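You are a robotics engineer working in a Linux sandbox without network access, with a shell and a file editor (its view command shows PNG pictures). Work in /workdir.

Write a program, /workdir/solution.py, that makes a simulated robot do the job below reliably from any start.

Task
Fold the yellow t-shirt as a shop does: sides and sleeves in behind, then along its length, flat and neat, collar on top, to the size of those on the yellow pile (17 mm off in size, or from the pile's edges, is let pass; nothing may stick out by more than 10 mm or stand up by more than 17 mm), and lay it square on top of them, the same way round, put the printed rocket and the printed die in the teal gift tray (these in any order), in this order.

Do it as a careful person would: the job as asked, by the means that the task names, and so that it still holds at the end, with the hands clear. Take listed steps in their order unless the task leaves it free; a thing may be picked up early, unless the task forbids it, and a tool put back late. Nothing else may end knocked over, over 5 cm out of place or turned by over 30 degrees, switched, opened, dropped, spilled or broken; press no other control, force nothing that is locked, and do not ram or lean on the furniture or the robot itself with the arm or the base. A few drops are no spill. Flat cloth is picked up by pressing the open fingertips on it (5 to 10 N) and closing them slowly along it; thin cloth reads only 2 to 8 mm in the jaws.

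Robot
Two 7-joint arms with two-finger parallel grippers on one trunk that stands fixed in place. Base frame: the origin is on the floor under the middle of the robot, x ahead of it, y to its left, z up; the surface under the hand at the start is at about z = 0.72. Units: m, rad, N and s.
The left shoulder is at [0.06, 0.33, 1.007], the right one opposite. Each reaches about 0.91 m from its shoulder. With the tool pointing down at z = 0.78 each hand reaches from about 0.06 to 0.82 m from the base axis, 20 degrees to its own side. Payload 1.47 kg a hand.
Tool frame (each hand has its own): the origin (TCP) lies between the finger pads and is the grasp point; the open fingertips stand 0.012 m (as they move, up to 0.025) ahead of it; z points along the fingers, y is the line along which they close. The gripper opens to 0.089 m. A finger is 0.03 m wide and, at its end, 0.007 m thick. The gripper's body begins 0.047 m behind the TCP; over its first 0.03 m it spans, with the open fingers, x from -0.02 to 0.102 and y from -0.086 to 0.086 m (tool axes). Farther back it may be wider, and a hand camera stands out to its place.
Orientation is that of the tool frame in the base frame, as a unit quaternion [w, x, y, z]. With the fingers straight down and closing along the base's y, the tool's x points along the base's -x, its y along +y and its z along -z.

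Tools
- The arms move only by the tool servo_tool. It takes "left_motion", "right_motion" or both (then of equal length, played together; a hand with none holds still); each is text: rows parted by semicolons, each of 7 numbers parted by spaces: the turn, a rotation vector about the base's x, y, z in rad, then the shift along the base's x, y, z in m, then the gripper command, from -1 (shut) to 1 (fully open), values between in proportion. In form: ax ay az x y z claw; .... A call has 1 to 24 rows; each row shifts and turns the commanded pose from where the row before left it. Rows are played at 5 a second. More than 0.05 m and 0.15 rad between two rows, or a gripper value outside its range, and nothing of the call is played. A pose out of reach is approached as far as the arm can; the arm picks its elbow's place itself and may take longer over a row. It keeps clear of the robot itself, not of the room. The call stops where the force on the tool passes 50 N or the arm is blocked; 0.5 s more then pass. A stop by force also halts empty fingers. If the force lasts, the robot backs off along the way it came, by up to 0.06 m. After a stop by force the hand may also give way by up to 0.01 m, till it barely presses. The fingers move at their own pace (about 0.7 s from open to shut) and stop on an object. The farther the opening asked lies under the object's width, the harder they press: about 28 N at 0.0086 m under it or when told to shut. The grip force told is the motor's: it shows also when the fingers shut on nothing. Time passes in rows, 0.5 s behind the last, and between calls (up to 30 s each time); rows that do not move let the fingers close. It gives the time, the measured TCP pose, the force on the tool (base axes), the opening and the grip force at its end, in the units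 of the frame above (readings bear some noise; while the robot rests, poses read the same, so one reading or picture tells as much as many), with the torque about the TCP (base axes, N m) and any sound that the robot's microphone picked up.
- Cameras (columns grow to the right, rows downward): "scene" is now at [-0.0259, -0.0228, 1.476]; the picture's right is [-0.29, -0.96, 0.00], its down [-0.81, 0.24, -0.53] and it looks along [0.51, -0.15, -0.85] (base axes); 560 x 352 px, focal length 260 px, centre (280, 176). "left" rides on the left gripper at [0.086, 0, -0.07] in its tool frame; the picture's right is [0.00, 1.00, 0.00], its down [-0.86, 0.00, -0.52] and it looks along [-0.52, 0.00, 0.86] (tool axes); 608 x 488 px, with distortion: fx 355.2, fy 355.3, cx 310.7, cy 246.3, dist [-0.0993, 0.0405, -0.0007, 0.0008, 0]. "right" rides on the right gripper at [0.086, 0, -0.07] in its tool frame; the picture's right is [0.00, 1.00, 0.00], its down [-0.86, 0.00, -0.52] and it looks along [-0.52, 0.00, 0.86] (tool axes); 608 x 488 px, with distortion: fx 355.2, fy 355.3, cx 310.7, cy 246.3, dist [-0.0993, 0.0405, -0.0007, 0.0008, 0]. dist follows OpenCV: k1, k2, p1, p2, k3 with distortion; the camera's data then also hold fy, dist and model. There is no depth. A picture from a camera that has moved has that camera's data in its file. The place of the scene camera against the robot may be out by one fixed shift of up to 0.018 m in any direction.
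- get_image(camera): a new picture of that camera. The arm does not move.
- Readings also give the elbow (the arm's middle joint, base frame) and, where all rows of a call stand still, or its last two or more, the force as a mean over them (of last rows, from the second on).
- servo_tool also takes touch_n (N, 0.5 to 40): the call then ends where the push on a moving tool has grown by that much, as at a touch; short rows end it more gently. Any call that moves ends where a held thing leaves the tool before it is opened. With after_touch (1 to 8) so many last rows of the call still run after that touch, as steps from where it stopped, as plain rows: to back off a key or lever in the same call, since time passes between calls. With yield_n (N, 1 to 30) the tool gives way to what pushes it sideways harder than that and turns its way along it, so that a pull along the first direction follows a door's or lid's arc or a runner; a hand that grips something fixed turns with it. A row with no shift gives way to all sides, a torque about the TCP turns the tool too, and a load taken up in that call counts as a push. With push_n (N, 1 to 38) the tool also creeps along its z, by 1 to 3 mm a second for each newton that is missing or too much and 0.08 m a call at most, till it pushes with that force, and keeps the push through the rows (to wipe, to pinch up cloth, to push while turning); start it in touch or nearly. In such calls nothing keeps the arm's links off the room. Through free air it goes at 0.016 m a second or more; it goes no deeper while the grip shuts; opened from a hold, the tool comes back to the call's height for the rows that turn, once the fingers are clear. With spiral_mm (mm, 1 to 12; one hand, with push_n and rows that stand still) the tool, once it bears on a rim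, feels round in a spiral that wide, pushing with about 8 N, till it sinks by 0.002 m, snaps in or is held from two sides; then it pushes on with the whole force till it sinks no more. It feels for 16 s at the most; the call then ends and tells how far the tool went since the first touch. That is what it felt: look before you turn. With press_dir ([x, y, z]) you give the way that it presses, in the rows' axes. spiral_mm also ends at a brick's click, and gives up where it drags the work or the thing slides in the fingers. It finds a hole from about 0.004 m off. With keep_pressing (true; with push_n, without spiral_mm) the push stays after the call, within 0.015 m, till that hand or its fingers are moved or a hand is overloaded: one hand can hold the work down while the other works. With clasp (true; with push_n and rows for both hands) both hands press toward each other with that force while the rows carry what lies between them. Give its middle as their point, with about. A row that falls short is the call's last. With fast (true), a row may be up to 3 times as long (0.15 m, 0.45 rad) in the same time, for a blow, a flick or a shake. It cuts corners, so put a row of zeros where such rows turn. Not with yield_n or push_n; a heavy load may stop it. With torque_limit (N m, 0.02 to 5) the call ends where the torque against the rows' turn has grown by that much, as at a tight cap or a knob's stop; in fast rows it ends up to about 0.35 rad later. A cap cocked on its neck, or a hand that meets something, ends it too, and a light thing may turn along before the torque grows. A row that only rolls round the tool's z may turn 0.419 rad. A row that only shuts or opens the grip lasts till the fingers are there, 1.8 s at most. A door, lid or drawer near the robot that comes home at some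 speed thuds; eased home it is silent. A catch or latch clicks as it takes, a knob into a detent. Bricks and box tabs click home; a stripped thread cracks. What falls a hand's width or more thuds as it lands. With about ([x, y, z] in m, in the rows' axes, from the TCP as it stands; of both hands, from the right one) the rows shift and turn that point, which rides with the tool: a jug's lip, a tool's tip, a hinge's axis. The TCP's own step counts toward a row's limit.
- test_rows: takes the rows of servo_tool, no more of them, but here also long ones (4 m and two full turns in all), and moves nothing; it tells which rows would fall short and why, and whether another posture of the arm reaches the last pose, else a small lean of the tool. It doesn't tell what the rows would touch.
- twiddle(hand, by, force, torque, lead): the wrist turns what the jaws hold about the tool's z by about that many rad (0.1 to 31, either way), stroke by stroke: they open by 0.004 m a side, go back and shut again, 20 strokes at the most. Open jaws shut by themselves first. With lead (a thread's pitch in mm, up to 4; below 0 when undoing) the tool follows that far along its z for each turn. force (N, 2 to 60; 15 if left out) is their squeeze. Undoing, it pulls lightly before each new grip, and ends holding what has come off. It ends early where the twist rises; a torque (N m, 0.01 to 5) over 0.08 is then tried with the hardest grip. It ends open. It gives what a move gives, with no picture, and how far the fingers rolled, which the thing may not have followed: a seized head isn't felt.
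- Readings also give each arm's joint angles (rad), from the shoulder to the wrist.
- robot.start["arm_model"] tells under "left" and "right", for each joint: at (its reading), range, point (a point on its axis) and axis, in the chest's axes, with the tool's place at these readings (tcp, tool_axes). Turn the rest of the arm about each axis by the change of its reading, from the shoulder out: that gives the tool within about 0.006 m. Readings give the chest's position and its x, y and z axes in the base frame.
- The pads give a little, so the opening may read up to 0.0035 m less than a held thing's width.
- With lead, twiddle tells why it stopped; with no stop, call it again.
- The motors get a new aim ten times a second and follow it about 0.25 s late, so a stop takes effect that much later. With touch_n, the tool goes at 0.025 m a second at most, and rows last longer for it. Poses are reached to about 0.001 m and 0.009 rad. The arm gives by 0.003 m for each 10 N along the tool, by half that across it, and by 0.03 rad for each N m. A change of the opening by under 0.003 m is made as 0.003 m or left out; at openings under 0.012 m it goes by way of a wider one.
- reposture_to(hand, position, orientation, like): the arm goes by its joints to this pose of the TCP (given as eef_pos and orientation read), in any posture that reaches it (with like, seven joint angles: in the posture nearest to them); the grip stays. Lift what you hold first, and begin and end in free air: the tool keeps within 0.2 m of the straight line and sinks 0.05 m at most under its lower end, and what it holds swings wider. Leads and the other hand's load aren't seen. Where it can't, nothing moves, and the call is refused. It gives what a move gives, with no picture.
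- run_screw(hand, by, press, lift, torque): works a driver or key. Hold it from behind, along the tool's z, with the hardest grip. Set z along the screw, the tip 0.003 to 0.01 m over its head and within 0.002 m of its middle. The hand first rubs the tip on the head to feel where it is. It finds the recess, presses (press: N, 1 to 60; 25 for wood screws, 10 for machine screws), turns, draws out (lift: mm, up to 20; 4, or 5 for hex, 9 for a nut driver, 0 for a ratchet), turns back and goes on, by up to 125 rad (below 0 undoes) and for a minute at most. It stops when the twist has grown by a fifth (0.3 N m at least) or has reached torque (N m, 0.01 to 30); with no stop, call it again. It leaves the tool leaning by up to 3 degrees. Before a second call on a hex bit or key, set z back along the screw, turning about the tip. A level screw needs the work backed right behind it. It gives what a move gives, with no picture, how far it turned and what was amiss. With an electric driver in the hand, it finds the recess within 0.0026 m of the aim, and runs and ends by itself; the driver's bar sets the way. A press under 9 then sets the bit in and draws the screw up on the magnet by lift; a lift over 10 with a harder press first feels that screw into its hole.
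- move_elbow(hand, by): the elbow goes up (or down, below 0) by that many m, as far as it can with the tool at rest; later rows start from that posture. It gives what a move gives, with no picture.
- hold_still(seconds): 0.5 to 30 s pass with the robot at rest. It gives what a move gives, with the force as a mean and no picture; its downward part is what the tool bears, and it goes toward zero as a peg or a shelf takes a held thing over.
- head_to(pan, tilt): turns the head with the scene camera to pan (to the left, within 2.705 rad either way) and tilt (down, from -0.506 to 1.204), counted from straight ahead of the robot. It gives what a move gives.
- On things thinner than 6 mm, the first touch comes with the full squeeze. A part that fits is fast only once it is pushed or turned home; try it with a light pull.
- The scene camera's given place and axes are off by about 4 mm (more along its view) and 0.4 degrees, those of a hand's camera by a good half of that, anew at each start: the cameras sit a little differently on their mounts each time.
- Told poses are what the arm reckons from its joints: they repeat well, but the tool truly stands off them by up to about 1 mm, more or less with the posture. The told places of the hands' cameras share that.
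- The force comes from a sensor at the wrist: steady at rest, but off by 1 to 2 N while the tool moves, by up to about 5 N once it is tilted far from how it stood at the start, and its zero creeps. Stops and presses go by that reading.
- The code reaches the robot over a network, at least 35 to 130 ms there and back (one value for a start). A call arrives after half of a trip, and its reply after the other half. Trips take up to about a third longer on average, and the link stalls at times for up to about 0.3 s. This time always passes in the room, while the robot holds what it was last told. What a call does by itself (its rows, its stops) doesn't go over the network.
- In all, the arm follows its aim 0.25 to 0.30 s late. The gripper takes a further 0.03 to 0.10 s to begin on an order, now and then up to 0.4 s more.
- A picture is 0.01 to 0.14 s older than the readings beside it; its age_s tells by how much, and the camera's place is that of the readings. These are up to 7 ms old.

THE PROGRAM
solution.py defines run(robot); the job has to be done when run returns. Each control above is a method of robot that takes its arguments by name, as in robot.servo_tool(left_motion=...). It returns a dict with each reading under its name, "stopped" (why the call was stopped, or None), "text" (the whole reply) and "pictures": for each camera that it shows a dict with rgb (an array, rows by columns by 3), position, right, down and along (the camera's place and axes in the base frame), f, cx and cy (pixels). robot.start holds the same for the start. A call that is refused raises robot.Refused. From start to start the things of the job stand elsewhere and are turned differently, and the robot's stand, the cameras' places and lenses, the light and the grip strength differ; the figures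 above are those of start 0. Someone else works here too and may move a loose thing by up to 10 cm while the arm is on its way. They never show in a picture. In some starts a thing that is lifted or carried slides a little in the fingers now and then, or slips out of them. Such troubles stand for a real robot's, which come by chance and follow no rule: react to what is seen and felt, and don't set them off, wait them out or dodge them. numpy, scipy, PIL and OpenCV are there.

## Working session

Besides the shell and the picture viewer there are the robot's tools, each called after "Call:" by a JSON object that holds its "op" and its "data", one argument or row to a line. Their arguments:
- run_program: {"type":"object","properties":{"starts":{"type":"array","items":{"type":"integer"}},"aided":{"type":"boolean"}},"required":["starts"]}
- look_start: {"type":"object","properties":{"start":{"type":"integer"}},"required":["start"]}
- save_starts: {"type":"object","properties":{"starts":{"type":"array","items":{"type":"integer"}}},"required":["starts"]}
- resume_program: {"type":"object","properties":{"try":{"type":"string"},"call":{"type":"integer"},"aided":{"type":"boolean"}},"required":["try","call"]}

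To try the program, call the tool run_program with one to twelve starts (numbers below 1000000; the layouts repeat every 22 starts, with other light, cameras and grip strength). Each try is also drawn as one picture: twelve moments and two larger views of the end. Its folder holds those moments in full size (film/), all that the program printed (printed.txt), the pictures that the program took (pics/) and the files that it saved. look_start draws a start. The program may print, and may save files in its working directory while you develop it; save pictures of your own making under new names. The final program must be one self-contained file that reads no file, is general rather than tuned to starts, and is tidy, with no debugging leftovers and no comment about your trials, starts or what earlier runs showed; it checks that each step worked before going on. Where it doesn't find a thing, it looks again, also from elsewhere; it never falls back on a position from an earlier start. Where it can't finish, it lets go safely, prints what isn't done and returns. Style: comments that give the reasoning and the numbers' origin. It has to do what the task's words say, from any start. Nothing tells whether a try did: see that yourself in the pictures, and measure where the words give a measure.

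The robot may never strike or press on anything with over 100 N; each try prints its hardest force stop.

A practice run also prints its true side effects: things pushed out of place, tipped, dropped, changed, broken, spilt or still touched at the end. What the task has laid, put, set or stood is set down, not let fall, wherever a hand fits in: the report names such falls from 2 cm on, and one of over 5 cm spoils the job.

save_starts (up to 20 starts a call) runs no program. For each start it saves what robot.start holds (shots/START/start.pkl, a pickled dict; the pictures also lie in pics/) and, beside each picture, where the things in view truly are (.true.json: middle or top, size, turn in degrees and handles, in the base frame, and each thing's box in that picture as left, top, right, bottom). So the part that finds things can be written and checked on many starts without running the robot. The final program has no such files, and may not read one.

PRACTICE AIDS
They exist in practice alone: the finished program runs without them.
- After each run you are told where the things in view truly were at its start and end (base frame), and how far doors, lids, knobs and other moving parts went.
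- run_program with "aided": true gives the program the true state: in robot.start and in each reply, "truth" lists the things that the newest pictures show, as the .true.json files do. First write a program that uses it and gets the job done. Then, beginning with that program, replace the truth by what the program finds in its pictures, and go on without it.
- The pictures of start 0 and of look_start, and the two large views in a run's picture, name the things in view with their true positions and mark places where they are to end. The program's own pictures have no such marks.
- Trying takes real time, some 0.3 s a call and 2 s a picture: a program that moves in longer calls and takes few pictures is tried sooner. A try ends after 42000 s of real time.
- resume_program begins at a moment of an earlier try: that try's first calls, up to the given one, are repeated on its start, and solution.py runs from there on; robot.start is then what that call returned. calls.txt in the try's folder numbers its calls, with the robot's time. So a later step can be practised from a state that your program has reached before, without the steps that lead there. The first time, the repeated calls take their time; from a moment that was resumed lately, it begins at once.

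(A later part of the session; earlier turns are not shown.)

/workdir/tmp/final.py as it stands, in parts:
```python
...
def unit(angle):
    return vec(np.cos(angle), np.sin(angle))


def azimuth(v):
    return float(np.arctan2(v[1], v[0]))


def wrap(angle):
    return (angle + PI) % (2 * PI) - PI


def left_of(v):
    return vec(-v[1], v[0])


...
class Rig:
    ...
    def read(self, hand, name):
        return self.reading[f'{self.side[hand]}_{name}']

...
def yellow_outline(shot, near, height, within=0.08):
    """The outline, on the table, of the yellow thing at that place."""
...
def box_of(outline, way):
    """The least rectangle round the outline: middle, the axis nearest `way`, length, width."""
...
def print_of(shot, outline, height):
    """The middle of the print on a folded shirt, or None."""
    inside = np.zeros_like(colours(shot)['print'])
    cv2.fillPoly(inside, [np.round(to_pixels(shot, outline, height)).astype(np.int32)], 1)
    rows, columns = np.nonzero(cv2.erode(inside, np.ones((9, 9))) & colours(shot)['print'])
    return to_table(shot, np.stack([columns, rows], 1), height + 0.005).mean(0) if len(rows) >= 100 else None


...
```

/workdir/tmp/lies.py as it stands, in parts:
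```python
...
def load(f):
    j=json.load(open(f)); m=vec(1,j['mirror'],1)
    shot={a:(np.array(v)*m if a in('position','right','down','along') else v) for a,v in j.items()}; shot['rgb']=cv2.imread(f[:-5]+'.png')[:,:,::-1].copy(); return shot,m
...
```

```bash
cd /workdir; cat tmp/hem.py | head -30; python3 tmp/hem.py 020; python3 tmp/hem.py 019;  for s in 201 202 207 208 214 218; do echo "== $s"; grep -E "LOG see_folded" runs/020_start$s/log.txt | tail -1; grep -A2 -E "lay_on_pile.(let_go|carry) " runs/020_start$s/log.txt | grep -v "^--" | tail -6 | cut -c1-150; done
```

```text
"""hem.py run: hem and fold against the neck at each look (truth)"""
import sys,glob,json,numpy as np
run=sys.argv[1]
for d in sorted(glob.glob(f'/workdir/runs/{run}_start*'),key=lambda d:(int(d.split('start')[-1])%22 in (2,3,4,6,9,10,16,17,20))):
    s=int(d.split('start')[-1]); out=[]
    fs=sorted(glob.glob(d+'/p*.json'))
    pk=[f for f in fs if 'see_folded' in f]; pl=[f for f in fs if 'see_pile' in f and 'slide' not in f][2:]
    for f in pk[:1]+pk[-1:]+pl:
        T=json.load(open(f))['truth']
        if not T: continue
        t=[t for t in T if t['name']=='yellow t-shirt'][0]
        C=np.array(t['corners'])[:,:2]; n=np.array(t['neck'][:2]); o=np.argsort(-np.linalg.norm(C-n,axis=1)); F=C[o[:2]]
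        e=F[0]-F[1]; w=np.linalg.norm(e); a=np.array([-e[1],e[0]])/w; a*=np.sign(a@(n-F[0]))
        H=(np.array(t['own_corners'])[:2,:2]-n)@a
        out.append('%s fold %3.0f hem %3.0f %3.0f z%2.0f'%('pile' if 'see_pile' in f else 'tbl',1e3*(n-F[0])@a,*(1e3*H),1e3*(t['top_z']-(.762 if 'see_pile' in f else .72))))
    print('%2d'%s,'FN'[s%22 in (2,3,4,6,9,10,16,17,20)],' | '.join(out))
206 F tbl fold 227 hem -42 -44 z36 | tbl fold 228 hem -43 -51 z37 | pile fold 219 hem -43 -43 z24
205 F tbl fold 219 hem -27 -50 z50 | tbl fold 221 hem -28 -51 z49 | pile fold 212 hem -26 -48 z32
199 F tbl fold 219 hem -31 -41 z45 | tbl fold 223 hem -37 -43 z44 | pile fold 205 hem -22 -28 z31
209 F tbl fold 221 hem -29 -34 z41 | tbl fold 220 hem -31 -39 z39 | pile fold 215 hem -27 -36 z28
198 F tbl fold 220 hem -34 -37 z34 | tbl fold 224 hem -37 -41 z35 | pile fold 211 hem -29 -31 z26
213 F tbl fold 219 hem -27 -29 z34 | tbl fold 220 hem -28 -35 z36 | pile fold 211 hem -14 -19 z27
214 N tbl fold 209 hem -23 -20 z41 | tbl fold 208 hem -23 -20 z37 | pile fold 208 hem -27 -19 z31
218 N tbl fold 210 hem -26 -30 z41 | tbl fold 212 hem -24 -27 z39 | pile fold 220 hem -54 -38 z38
201 N tbl fold 210 hem -26 -25 z40 | tbl fold 210 hem -24 -22 z36 | pile fold 210 hem -36 -35 z26
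207 N tbl fold 212 hem -27 -34 z41 | tbl fold 213 hem -21 -29 z54 | pile fold 212 hem -16 -22 z33
202 N tbl fold 213 hem -31 -26 z38 | tbl fold 215 hem -30 -25 z39 | pile fold 216 hem -32 -29 z31
208 N tbl fold 214 hem -32 -35 z39 | tbl fold 211 hem -29 -33 z38 | pile fold 211 hem -42 -35 z30
173 F tbl fold 221 hem -35 -50 z45 | tbl fold 225 hem -41 -49 z45 | pile fold 209 hem -20 -32 z35
190 F tbl fold 225 hem -30 -36 z38 | tbl fold 225 hem -34 -43 z42 | pile fold 209 hem -13 -21 z37
137 F tbl fold 218 hem -27 -35 z44 | tbl fold 221 hem -29 -40 z45 | pile fold 206 hem  -9 -18 z44
145 F tbl fold 219 hem -32 -38 z38 | tbl fold 220 hem -36 -39 z38 | pile fold 206 hem -13 -16 z31
154 F tbl fold 230 hem -53 -54 z36 | tbl fold 210 hem -128 -169 z66 | pile fold 210 hem -128 -169 z24 | pile fold 210 hem -128 -169 z24
188 F tbl fold 219 hem -31 -34 z35 | tbl fold 222 hem -35 -36 z34 | pile fold 208 hem -16 -16 z33
150 F tbl fold 225 hem -40 -44 z45 | tbl fold 227 hem -42 -47 z46 | pile fold 204 hem -17 -23 z32
175 F tbl fold 225 hem -44 -47 z42 | tbl fold 228 hem -51 -55 z41 | pile fold 210 hem -33 -33 z35
141 N tbl fold 209 hem -25 -33 z43 | tbl fold 209 hem -23 -35 z41 | pile fold 208 hem -23 -32 z32
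134 N tbl fold 214 hem -24 -24 z39 | tbl fold 215 hem -20 -23 z37 | pile fold 202 hem -18 -15 z40
160 N tbl fold 213 hem -33 -27 z39 | tbl fold 213 hem -31 -28 z39 | pile fold 210 hem -26 -19 z33
193 N tbl fold 217 hem -38 -39 z39 | tbl fold 216 hem -35 -38 z38 | pile fold 214 hem -28 -33 z29
== 201
LOG see_folded [pts([ 0.616 -0.055]), [[ 0.617 -0.053], [1.    0.001], 0.2288, 0.1923]]
246.1 6638 onto_pile.lay_on_pile.carry n=8
      i [ 0.405 -0.232  0.061  1.693  0.31  -0.108] F=[0.7, 0.1, 0.2] o=0.0078 q=1.6 0.8 -0.6 1.7 0.3 0.6 -0.5 T=[-0.06, 0.09, 0.05]
      o [ 0.422 -0.386  0.061 -4.599  0.272  0.178] F=[0.0, -0.3, -0.6] o=0.0081 q=-0.0 -0.1 -0.2 2.8 0.7 0.3 0.6 T=[0.02, -0.02, 0.06]
248.0 6791 onto_pile.lay_on_pile.let_go n=6
      i [ 0.358 -0.237  0.083  1.693  0.31  -0.108] F=[0.3, -0.2, -0.2] o=0.0244 q=1.7 0.7 -0.7 1.7 0.3 0.6 -0.4 T=[-0.02, 0.05, 0.03]
      o [ 0.375 -0.392  0.083 -4.599  0.221  0.185] F=[0.1, -0.1, -0.7] o=0.0255 q=-0.2 -0.3 -0.1 2.9 0.4 0.5 0.8 T=[0.0, -0.03, 0.01]
== 202
LOG see_folded [pts([ 0.546 -0.149]), [[ 0.537 -0.151], [0.985 0.175], 0.2269, 0.1860]]
228.3 6168 onto_pile.lay_on_pile.carry n=8
      i [ 0.366 -0.342  0.061  1.714  0.308 -0.102] F=[-0.6, -0.3, 0.3] o=0.0081 q=1.1 1.0 0.1 1.1 -0.4 0.9 0.0 T=[0.06, -0.02, -0.01]
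      o [ 0.386 -0.492  0.062 -4.57   0.272  0.187] F=[0.9, 0.2, -0.1] o=0.0064 q=-0.5 -0.1 -0.0 2.7 0.7 0.5 0.2 T=[-0.03, 0.1, -0.03]
230.3 6301 onto_pile.lay_on_pile.let_go n=6
      i [ 0.319 -0.35   0.083  1.717  0.312 -0.097] F=[-0.4, -0.2, 0.2] o=0.0249 q=1.2 0.9 0.1 1.1 -0.5 0.9 0.1 T=[0.05, -0.04, 0.0]
      o [ 0.339 -0.5    0.084 -4.565  0.269  0.19 ] F=[0.7, 0.1, 0.0] o=0.0244 q=-0.7 -0.3 -0.0 2.8 0.6 0.6 0.2 T=[-0.01, 0.08, -0.01]
== 207
LOG see_folded [pts([ 0.667 -0.19 ]), [[ 0.666 -0.187], [0.954 0.299], 0.2285, 0.1824]]
256.3 6202 onto_pile.lay_on_pile.carry n=8
      i [ 0.341 -0.342  0.06   1.947  0.327 -0.023] F=[0.7, -0.2, 0.2] o=0.0089 q=1.2 1.0 0.1 1.0 -0.5 1.0 0.3 T=[0.03, 0.12, 0.0]
      o [ 0.393 -0.481  0.061 -4.333  0.211  0.24 ] F=[0.4, 0.5, -0.6] o=0.006 q=-0.3 -0.0 -0.2 2.6 0.6 0.6 0.1 T=[-0.11, 0.01, -0.03]
258.3 6321 onto_pile.lay_on_pile.let_go n=6
      i [ 0.295 -0.359  0.082  1.946  0.328 -0.019] F=[0.4, 0.9, 0.5] o=0.0252 q=1.3 1.0 0.1 0.9 -0.5 1.1 0.3 T=[-0.12, 0.05, -0.04]
      o [ 0.348 -0.499  0.082 -4.327  0.215  0.248] F=[0.1, 0.7, -0.8] o=0.0252 q=-0.4 -0.2 -0.3 2.7 0.5 0.7 0.1 T=[-0.13, -0.02, -0.04]
== 208
LOG see_folded [pts([ 0.542 -0.203]), [[ 0.535 -0.203], [0.999 0.037], 0.2306, 0.1863]]
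233.9 6214 onto_pile.lay_on_pile.carry n=9
      i [ 0.359 -0.368  0.06   1.592  0.298 -0.14 ] F=[-0.1, 0.1, 0.2] o=0.0052 q=1.2 1.1 -0.0 1.0 -0.3 0.9 -0.2 T=[-0.02, -0.02, -0.01]
      o [ 0.362 -0.518  0.063 -4.692  0.29   0.152] F=[0.1, -0.3, -0.1] o=0.0059 q=-1.0 -0.1 0.3 2.7 0.8 0.5 0.2 T=[0.0, -0.01, 0.02]
236.2 6348 onto_pile.lay_on_pile.let_go n=6
      i [ 0.311 -0.368  0.082  1.594  0.303 -0.136] F=[-0.1, -0.1, -0.2] o=0.0248 q=1.3 1.0 -0.0 1.1 -0.3 0.9 -0.1 T=[0.0, -0.04, 0.0]
      o [ 0.315 -0.518  0.084 -4.691  0.29   0.152] F=[-0.1, 0.1, -0.1] o=0.0252 q=-0.8 -0.3 -0.0 2.8 0.6 0.6 0.3 T=[-0.03, -0.02, 0.0]
== 214
LOG see_folded [pts([ 0.605 -0.039]), [[ 0.605 -0.042], [ 1.    -0.023], 0.2271, 0.1846]]
226.5 6785 onto_pile.lay_on_pile.carry n=8
      i [ 0.387 -0.276  0.061  1.988  0.325 -0.013] F=[-0.6, -0.7, -1.3] o=0.0074 q=1.6 1.0 -0.7 1.4 0.3 0.8 -0.1 T=[0.09, -0.11, 0.08]
      o [ 0.448 -0.413  0.061 -4.289  0.213  0.252] F=[0.3, -0.5, 0.3] o=0.0086 q=-0.3 0.0 -0.1 2.6 0.7 0.5 0.2 T=[0.11, 0.08, 0.07]
228.5 6918 onto_pile.lay_on_pile.let_go n=6
      i [ 0.344 -0.296  0.082  1.986  0.324 -0.014] F=[-0.9, -0.3, -0.9] o=0.025 q=1.7 0.9 -0.7 1.3 0.3 0.9 -0.1 T=[0.05, -0.16, 0.02]
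      o [ 0.404 -0.433  0.083 -4.291  0.212  0.253] F=[-0.2, -0.2, 0.1] o=0.025 q=-0.3 -0.1 -0.1 2.7 0.6 0.6 0.2 T=[0.05, -0.03, 0.02]
== 218
LOG see_folded [pts([ 0.606 -0.019]), [[ 0.604 -0.032], [0.96  0.281], 0.2287, 0.2160]]
225.8 6403 onto_pile.lay_on_pile.carry n=8
      i [ 0.397 -0.216  0.062  1.719  0.316 -0.098] F=[0.5, -0.2, 0.7] o=0.0073 q=1.2 0.6 -0.1 1.8 -0.3 0.6 -0.1 T=[0.04, 0.04, -0.01]
      o [ 0.422 -0.373  0.061 -4.557  0.275  0.191] F=[0.7, -0.3, 0.1] o=0.0066 q=-0.1 -0.1 -0.0 2.8 0.8 0.3 0.5 T=[0.05, 0.08, 0.0]
227.8 6547 onto_pile.lay_on_pile.let_go n=6
      i [ 0.35  -0.223  0.083  1.719  0.316 -0.098] F=[0.0, -0.1, 0.2] o=0.0245 q=1.3 0.5 -0.1 1.8 -0.3 0.6 -0.0 T=[0.02, -0.01, 0.0]
      o [ 0.374 -0.38   0.083 -4.561  0.195  0.205] F=[0.7, 0.0, -0.5] o=0.0248 q=-0.3 -0.3 0.0 2.9 0.5 0.5 0.7 T=[-0.01, 0.08, -0.02]
```

```bash
cd /workdir; cat > tmp/mark.py <<'E'
"""mark.py run:key ...: the print on the laid shirt against the truth, in the top pile shirt's frame"""
exec(open('/workdir/tmp/lies.py').read().split("if __name__")[0])
for arg in sys.argv[1:]:
  run,key=arg.split(':')
  for d in sorted(glob.glob(f'/workdir/runs/{run}_start*'),key=lambda d:(int(d.split('start')[-1])%22 in (2,3,4,6,9,10,16,17,20))):
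    s=int(d.split('start')[-1]); fs=sorted(glob.glob(d+'/p*.json')); k=next((i for i,f in enumerate(fs) if key in f),None)
    if k is None: continue
    g=[f for f in fs[:k] if 'see_pile' in f][-1]; sh0,m=load(g); p=max([t for t in sh0['truth'] if t['name'].startswith('folded')],key=lambda t:t['centre'][2])
    c=np.array(p['centre'][:2])*m[:2]; way=unit(np.radians(p['yaw']+90))*m[:2]; R=np.stack([way,left_of(way)],1)
    o=yellow_outline(sh0,c,.034); pm=(print_of(sh0,o,.034)-c)@R*1e3; b=box_of(o,way); 
    shot,m=load(fs[k]); o=yellow_outline(shot,c,.054); mk=print_of(shot,o,.054)
    if mk is None: continue
    mk=(mk-c)@R*1e3; t=[t for t in shot['truth'] if t['name']=='yellow t-shirt'][0]; L=lambda q:(np.array(q)[...,:2]*m[:2]-c)@R*1e3
    C=L(t['corners']); e=C[np.argsort(C[:,0])[:2]]; f=C[np.argsort(C[:,0])[2:]]; n=L(t['neck']); O=(o-c)@R*1e3
    print(run,s,'FN'[s%22 in (2,3,4,6,9,10,16,17,20)],'pile box %3.0f %3.0f %4.1f mark %3.0f %3.0f | mark %3.0f %3.0f neck %3.0f %3.0f fold %4.0f %3.0f open %3.0f turn %4.1f axis %4.1f | outline %4.0f %3.0f %4.0f %3.0f'%(*((b[0]-c)@R*1e3),np.degrees(wrap(azimuth(b[1])-azimuth(way))),*pm,*mk,*n,*e.mean(0),f.mean(0)[1],np.degrees(np.arctan((e[0,0]-e[1,0])/(e[0,1]-e[1,1]))),np.degrees(azimuth(f.mean(0)-e.mean(0))),O[:,0].min(),O[:,0].max(),O[:,1].min(),O[:,1].max()))
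E
python3 tmp/mark.py 019:press_flat 020:stage_a
```

```text
019 173 F pile box   2   3 -2.0 mark -15   4 | mark -15  -2 neck  95  -9 fold -115   2 open  11 turn -1.3 axis  2.5 | outline -117 111  -90  96
019 190 F pile box  -3   1  0.1 mark -19   4 | mark -29  10 neck  86   2 fold -122   6 open  -2 turn -0.8 axis -2.3 | outline -128 101  -85 101
019 137 F pile box  -1   1  1.1 mark -17   4 | mark -25   8 neck  88  10 fold -116  -4 open   9 turn -8.1 axis  3.9 | outline -125 100  -88 103
019 145 F pile box   2   3  0.5 mark -14   6 | mark -15   4 neck  94   1 fold -113   3 open  10 turn -2.6 axis  2.0 | outline -117 112  -87 101
019 188 F pile box   2  -1  2.1 mark -15   2 | mark -14  -3 neck  98   4 fold -109   1 open  10 turn -2.6 axis  2.7 | outline -113 113  -93  94
019 150 F pile box  -2  -0  1.5 mark -19   3 | mark -30   6 neck  86   7 fold -121  -2 open  13 turn -0.6 axis  4.4 | outline -126 100  -90  94
019 175 F pile box  -2  -0  0.5 mark -18   2 | mark -20   1 neck  91  10 fold -123   0 open  15 turn -5.4 axis  4.0 | outline -127 103  -95  95
019 141 N pile box   2  -1 -0.6 mark -14  -3 | mark  27 -16 neck 131  10 fold  -75 -28 open   2 turn -2.9 axis  8.3 | outline  -98 139 -120  82
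019 134 N pile box  -3  -1 -1.3 mark -19  -3 | mark -19 -10 neck  96   4 fold -106   2 open -11 turn  4.1 axis -3.9 | outline -114 106  -97  92
019 160 N pile box  -4   0 -0.4 mark -20  -2 | mark -19  -8 neck  95 -14 fold -114  -4 open -14 turn  2.0 axis -2.5 | outline -122 103  -99  92
019 193 N pile box  -1  -2 -1.4 mark -18  -5 | mark -13   1 neck  96   1 fold -117   7 open  -2 turn  3.0 axis -2.5 | outline -120 107 -102 101
020 206 F pile box  -1   0  0.3 mark -17   3 | mark -10   1 neck 100  21 fold -105 -11 open  20 turn -5.9 axis  8.8 | outline -118 114 -102 103
020 205 F pile box   1  -2  0.3 mark -16   1 | mark -11  11 neck 101  15 fold -103   3 open  -1 turn -3.8 axis -1.1 | outline -111 115  -95  99
020 199 F pile box  -3   0  0.7 mark -19   3 | mark -21   5 neck  93  12 fold -116   8 open  18 turn -2.6 axis  3.0 | outline -125 102  -84 100
020 209 F pile box   1  -2  1.5 mark -15   1 | mark -14  -2 neck  96   7 fold -109  -3 open   6 turn -6.3 axis  2.6 | outline -117 109  -95  98
020 198 F pile box   2  -0  1.3 mark -14   3 | mark  -9   9 neck 102  17 fold -108   1 open  13 turn -1.0 axis  3.2 | outline -112 113  -91  97
020 213 F pile box  -2  -1  1.2 mark -18   2 | mark -17   8 neck 102  14 fold -107   9 open   5 turn  0.7 axis -1.0 | outline -112 113  -88 100
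020 214 N pile box  -3   0 -0.1 mark -20  -2 | mark -20   0 neck  92  -3 fold -105   0 open  -4 turn -1.0 axis -1.2 | outline -118 102  -91  97
020 218 N pile box  -4   2 -1.2 mark -20  -1 | mark  -5 -23 neck 110 -23 fold -106 -11 open -14 turn -0.6 axis -0.7 | outline -112 118 -108 104
020 201 N pile box  -1   2 -1.2 mark -17  -1 | mark  25   3 neck 118   6 fold  -94   6 open  -4 turn  3.3 axis -2.6 | outline -104 130  -96 101
020 207 N pile box  -3  -0 -0.4 mark -20  -2 | mark -21  -6 neck  93  -5 fold -109  -5 open  -8 turn  0.4 axis -1.1 | outline -117 106  -99  92
020 202 N pile box  -5  -0 -0.6 mark -21  -3 | mark -18  -6 neck 102  -4 fold -110  -3 open  -6 turn -0.6 axis -0.9 | outline -120 103  -97  93
020 208 N pile box   0   0 -1.6 mark -17  -3 | mark -16   3 neck  96  14 fold -114  -2 open   4 turn  2.7 axis  1.7 | outline -120 105  -98  91
```

```bash
cd /workdir; for s in 198 199 205 206 209 213 201 202 207 208 214 218; do echo "== $s"; grep -A1 -E "smooth_shoulders.smooth n=(9|4)" runs/020_start$s/log.txt | grep "^  " | cut -c1-160; grep -E "TROUBLE|REPOSTURE" runs/020_start$s/log.txt | cut -c1-120 | tail -3; done
```

```text
== 198
      o [ 0.456 -0.46   0.053 -4.221 -0.001  0.003] F=[-0.5, 0.3, 1.5] o=0.0129 q=-0.2 0.1 -0.2 2.4 0.0 0.6 0.7 T=[-0.06, -0.05, 0.0] 
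      o [ 0.488 -0.443  0.04  -4.214  0.001 -0.003] F=[-1.5, -1.4, 2.4] o=0.0855 q=-0.1 0.2 -0.1 2.3 0.1 0.6 0.8 T=[-0.03, 0.07, 0.04]
      o [ 0.395 -0.345  0.053 -4.221  0.     0.004] F=[-0.4, -0.4, 2.4] o=0.0129 q=-0.0 -0.1 -0.0 2.7 0.0 0.5 1.0 T=[-0.01, 0.0, 0.0] 
      o [ 0.426 -0.326  0.043 -4.217 -0.006  0.001] F=[-1.3, -1.4, 0.7] o=0.0852 q=0.0 0.0 -0.0 2.6 0.0 0.5 1.1 T=[0.05, -0.01, 0.0]
184.5 REPOSTURE onto_pile.lay_on_pile.see_folded.look.untwist.reposture_to right [ 0.282  0.12   0.     1.991  0.     0.
TROUBLE Trouble ('the shirt does not lie square on the pile',) onto_pile
== 199
      o [ 0.452 -0.429  0.053 -4.228 -0.004  0.005] F=[-0.4, 0.0, 2.2] o=0.0127 q=-0.5 0.1 0.2 2.5 -0.0 0.6 0.9 T=[0.01, 0.02, 0.0] 
      o [ 0.484 -0.412  0.042 -4.233 -0.008  0.002] F=[-0.8, -0.4, 1.0] o=0.0853 q=-0.4 0.2 0.2 2.4 -0.1 0.6 1.0 T=[-0.01, 0.04, -0.01]
      o [ 0.391 -0.313  0.054 -4.228  0.002 -0.001] F=[0.1, -0.1, 2.9] o=0.0119 q=-0.3 -0.1 0.4 2.7 0.1 0.5 1.1 T=[-0.06, 0.05, -0.01] 
      o [ 0.422 -0.296  0.043 -4.228 -0.001 -0.006] F=[-0.5, -0.6, 1.4] o=0.0856 q=-0.3 0.0 0.4 2.6 -0.0 0.5 1.2 T=[0.02, 0.1, -0.02]
189.8 REPOSTURE onto_pile.lay_on_pile.see_folded.look.untwist.reposture_to right [ 0.417  0.025  0.     2.108  0.     0.
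370.3 REPOSTURE onto_pile.slide_pile.see_pile.look.untwist.reposture_to right [-0.523 -0.235  0.     2.354  0.     0.852
== 205
      o [ 0.502 -0.528  0.053 -4.27   0.001  0.002] F=[0.2, -0.2, 2.5] o=0.012 q=-0.5 0.3 0.1 2.2 -0.0 0.6 0.7 T=[0.04, -0.01, 0.01] 
      o [ 0.534 -0.514  0.041 -4.269  0.002 -0.001] F=[-0.9, -0.5, 1.4] o=0.0856 q=-0.4 0.4 0.1 2.1 -0.1 0.7 0.8 T=[-0.02, 0.04, 0.02]
      o [ 0.445 -0.409  0.052 -4.27   0.001 -0.003] F=[-0.4, 0.0, 3.0] o=0.0125 q=-0.3 0.1 0.1 2.5 -0.0 0.5 0.9 T=[0.06, 0.01, 0.0] 
      o [ 0.477 -0.394  0.042 -4.27  -0.003  0.002] F=[-1.3, -1.0, 1.7] o=0.0848 q=-0.3 0.2 0.2 2.4 -0.1 0.5 1.0 T=[0.02, 0.07, -0.01]
TROUBLE Trouble ('the shirt does not lie square on the pile',) onto_pile
== 206
      o [ 0.454 -0.444  0.053 -4.231 -0.003  0.002] F=[0.4, -0.1, 2.3] o=0.0119 q=-0.4 0.1 0.1 2.5 -0.0 0.6 0.8 T=[0.02, 0.06, -0.01] 
      o [ 0.486 -0.428  0.04  -4.231 -0.007 -0.003] F=[-0.7, -0.7, 1.3] o=0.0851 q=-0.3 0.2 0.1 2.4 -0.0 0.6 0.9 T=[0.02, 0.14, -0.02]
      o [ 0.394 -0.327  0.054 -4.233  0.003  0.005] F=[0.3, -0.3, 2.6] o=0.0132 q=-0.2 -0.1 0.2 2.7 0.1 0.5 1.1 T=[-0.03, 0.06, -0.01] 
      o [ 0.425 -0.312  0.043 -4.242 -0.003 -0.001] F=[-0.6, -0.8, 1.8] o=0.0851 q=-0.2 0.0 0.2 2.6 -0.0 0.5 1.2 T=[-0.09, 0.22, 0.0]
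== 209
      o [ 0.461 -0.49   0.054 -4.215 -0.002  0.001] F=[-0.2, 0.0, 3.0] o=0.0128 q=-0.8 0.2 0.4 2.4 -0.1 0.6 0.8 T=[0.02, 0.1, 0.0] 
      o [ 0.493 -0.473  0.043 -4.212 -0.    -0.004] F=[-0.5, -0.5, 1.2] o=0.0848 q=-0.7 0.3 0.4 2.3 -0.2 0.6 0.9 T=[0.0, 0.12, 0.0]
      o [ 0.398 -0.373  0.054 -4.219  0.001  0.002] F=[0.3, -0.2, 2.6] o=0.0124 q=-0.6 -0.1 0.5 2.7 0.1 0.5 0.9 T=[0.02, 0.05, 0.01] 
      o [ 0.429 -0.355  0.044 -4.219  0.002 -0.001] F=[-0.5, -0.7, 1.0] o=0.0852 q=-0.6 0.0 0.6 2.6 -0.0 0.5 1.0 T=[0.0, 0.09, 0.01]
== 213
      o [ 0.478 -0.437  0.052 -4.217 -0.004 -0.002] F=[-0.4, -0.4, 2.6] o=0.0128 q=-1.1 0.3 0.9 2.4 -0.4 0.6 1.1 T=[-0.01, 0.01, 0.01] 
      o [ 0.509 -0.42   0.04  -4.218 -0.011  0.002] F=[-1.2, -0.3, 2.3] o=0.0856 q=-1.0 0.4 0.8 2.3 -0.5 0.7 1.2 T=[-0.1, 0.1, 0.02]
      o [ 0.415 -0.32   0.054 -4.221  0.009 -0.001] F=[-1.0, 0.2, 3.6] o=0.0124 q=-1.1 -0.1 1.2 2.7 0.2 0.5 1.0 T=[-0.08, -0.07, 0.0] 
      o [ 0.446 -0.303  0.044 -4.219  0.004 -0.   ] F=[-1.1, -0.3, 1.0] o=0.0853 q=-1.1 0.2 1.1 2.5 -0.3 0.5 1.4 T=[-0.01, -0.01, -0.01]
 80.4 REPOSTURE fold_in_length.look.untwist.reposture_to right [ 0.36  -0.6    0.     2.489  0.     1.154  0.271] -> [0.
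322.6 REPOSTURE fill_tray.find.look.look.untwist.reposture_to right [-0.003 -0.206  0.     2.281  0.     1.129 -0.001] -
== 201
      o [ 0.426 -0.242  0.052 -4.594  0.002  0.006] F=[-0.9, 0.1, 2.4] o=0.0129 q=-0.2 0.0 0.4 2.6 -0.0 0.5 1.7 T=[0.0, -0.04, 0.01] 
      o [ 0.391 -0.246  0.04  -4.596  0.004  0.007] F=[0.7, -0.2, 1.6] o=0.0851 q=-0.2 -0.0 0.5 2.7 0.1 0.5 1.7 T=[0.01, -0.13, 0.0]
      o [ 0.442 -0.374  0.053 -4.591  0.    -0.003] F=[-1.1, -0.1, 2.9] o=0.0129 q=-0.4 0.0 0.2 2.6 -0.0 0.5 1.4 T=[0.0, -0.03, -0.01] 
      o [ 0.407 -0.378  0.039 -4.588  0.004 -0.004] F=[0.8, -0.7, 3.6] o=0.0847 q=-0.4 -0.0 0.2 2.7 0.0 0.5 1.3 T=[-0.02, -0.25, -0.01]
 80.9 REPOSTURE fold_in_length.look.untwist.reposture_to left [ 0.429 -0.705  0.     2.573  0.     1.307  0.241] -> [0.5
255.3 REPOSTURE onto_pile.press_flat.stage_a.look.untwist.reposture_to right [-0.005 -0.167  0.     2.257  0.     1.225 
TROUBLE Trouble ('the shirt does not lie square on the pile',) onto_pile
== 202
      o [ 0.386 -0.35   0.052 -4.559 -0.003 -0.003] F=[-0.1, 0.1, 3.4] o=0.0129 q=-0.8 -0.2 0.8 2.7 0.2 0.5 1.2 T=[0.01, 0.11, 0.0] 
      o [ 0.349 -0.355  0.043 -4.557 -0.001 -0.002] F=[1.4, 0.0, 0.7] o=0.0848 q=-0.7 -0.3 0.7 2.9 0.4 0.5 1.1 T=[-0.02, 0.08, 0.0]
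      o [ 0.405 -0.479  0.054 -4.571  0.003  0.   ] F=[0.0, -0.4, 2.3] o=0.0129 q=-1.0 0.0 0.6 2.6 -0.0 0.5 1.0 T=[-0.03, 0.06, 0.0] 
      o [ 0.368 -0.485  0.043 -4.571  0.002 -0.001] F=[1.4, -0.4, 1.0] o=0.0851 q=-1.0 -0.0 0.5 2.7 0.0 0.5 0.9 T=[0.02, 0.06, 0.0]
== 207
      o [ 0.36  -0.341  0.055 -4.334 -0.048  0.132] F=[-0.5, 0.4, 2.2] o=0.0127 q=-0.4 -0.2 0.3 2.8 0.3 0.6 0.8 T=[-0.04, -0.04, 0.0] 
      o [ 0.327 -0.354  0.043 -4.329 -0.05   0.133] F=[0.6, -0.5, 1.7] o=0.0856 q=-0.4 -0.2 0.3 2.9 0.4 0.6 0.7 T=[-0.05, -0.12, -0.04]
      o [ 0.408 -0.464  0.078 -4.334 -0.005 -0.004] F=[-0.3, 0.2, -0.3] o=0.0127 q=-0.6 -0.1 0.3 2.6 0.0 0.6 0.8 T=[-0.02, -0.04, -0.01]
      o [ 0.408 -0.463  0.053 -4.334 -0.005 -0.004] F=[-0.8, -0.1, 2.1] o=0.0127 q=-0.6 0.0 0.2 2.6 -0.0 0.5 0.8 T=[-0.04, -0.05, -0.01] 
      o [ 0.375 -0.477  0.041 -4.335  0.003 -0.002] F=[1.2, -0.6, 2.0] o=0.0848 q=-0.6 -0.0 0.2 2.7 0.0 0.5 0.8 T=[-0.03, -0.14, 0.0]
 79.6 REPOSTURE fold_in_length.look.untwist.reposture_to left [ 0.079 -0.894  0.     2.665  0.     1.339 -0.175] -> [0.0
== 208
      o [ 0.38  -0.377  0.053 -4.693  0.001 -0.004] F=[0.4, -0.2, 2.5] o=0.0128 q=-0.9 -0.2 0.8 2.8 0.2 0.5 1.2 T=[0.04, 0.03, 0.0] 
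      o [ 0.344 -0.378  0.042 -4.693 -0.001 -0.001] F=[0.8, 0.0, 1.1] o=0.0851 q=-0.8 -0.3 0.7 2.9 0.4 0.5 1.1 T=[-0.02, -0.07, 0.0]
      o [ 0.384 -0.51   0.055 -4.687  0.009 -0.003] F=[0.1, -0.1, 3.0] o=0.0128 q=-1.0 -0.0 0.5 2.6 0.0 0.5 1.0 T=[-0.01, -0.01, 0.01] 
      o [ 0.348 -0.51   0.045 -4.687  0.004 -0.001] F=[0.1, -0.2, 0.9] o=0.0851 q=-1.0 -0.1 0.5 2.7 0.1 0.5 0.9 T=[0.0, -0.11, 0.0]
 16.4 REPOSTURE turn_over.find.look.look.untwist.reposture_to right [0.335 0.036 0.    1.869 0.    0.784 0.003] -> [0.03
 81.4 REPOSTURE fold_in_length.look.untwist.reposture_to left [ 0.194 -0.888  0.     2.667  0.     1.351 -0.054] -> [0.1
TROUBLE Trouble ('the shirt does not lie square on the pile',) onto_pile
== 214
      o [ 0.409 -0.278  0.052 -4.292  0.002 -0.001] F=[-0.7, -0.4, 3.0] o=0.0121 q=-0.5 -0.1 0.6 2.7 0.1 0.5 1.3 T=[0.06, -0.01, 0.01] 
      o [ 0.375 -0.292  0.042 -4.294  0.003  0.001] F=[0.5, -0.7, 0.9] o=0.085 q=-0.4 -0.1 0.6 2.8 0.2 0.5 1.1 T=[0.04, -0.05, 0.0]
      o [ 0.462 -0.398  0.054 -4.299 -0.003 -0.005] F=[-0.5, -0.1, 3.1] o=0.0125 q=-0.6 0.1 0.4 2.5 -0.1 0.6 1.1 T=[0.0, 0.01, 0.0] 
      o [ 0.429 -0.412  0.044 -4.297  0.005 -0.003] F=[0.7, -0.5, 1.2] o=0.085 q=-0.6 0.1 0.4 2.6 -0.0 0.5 1.0 T=[0.03, -0.06, 0.02]
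236.7 REPOSTURE onto_pile.press_flat.stage_a.look.untwist.reposture_to right [-0.004 -0.138  0.     2.244  0.     1.283 
319.0 REPOSTURE onto_pile.slide_pile.see_pile.look.untwist.reposture_to left [-0.461 -0.087  0.     2.204  0.     0.653 
TROUBLE Trouble ('the shirt does not lie square on the pile',) onto_pile
== 218
      o [ 0.421 -0.239  0.057 -4.557  0.001  0.002] F=[-0.6, -0.3, 3.5] o=0.0129 q=-0.4 -0.0 0.6 2.6 0.0 0.5 1.7 T=[0.0, 0.0, 0.0] 
      o [ 0.385 -0.244  0.047 -4.559 -0.     0.003] F=[1.4, 0.2, 1.3] o=0.0851 q=-0.3 -0.1 0.6 2.7 0.1 0.5 1.6 T=[-0.03, -0.06, 0.01]
      o [ 0.442 -0.369  0.053 -4.559  0.005 -0.004] F=[-1.2, -0.1, 3.1] o=0.0133 q=-0.5 0.0 0.4 2.6 -0.0 0.5 1.3 T=[-0.02, -0.01, -0.01] 
      o [ 0.406 -0.375  0.04  -4.559  0.007 -0.001] F=[1.3, 0.0, 2.3] o=0.0858 q=-0.5 -0.0 0.4 2.7 0.0 0.5 1.3 T=[-0.09, -0.13, 0.03]
TROUBLE Trouble ('the shirt does not lie square on the pile',) onto_pile
```

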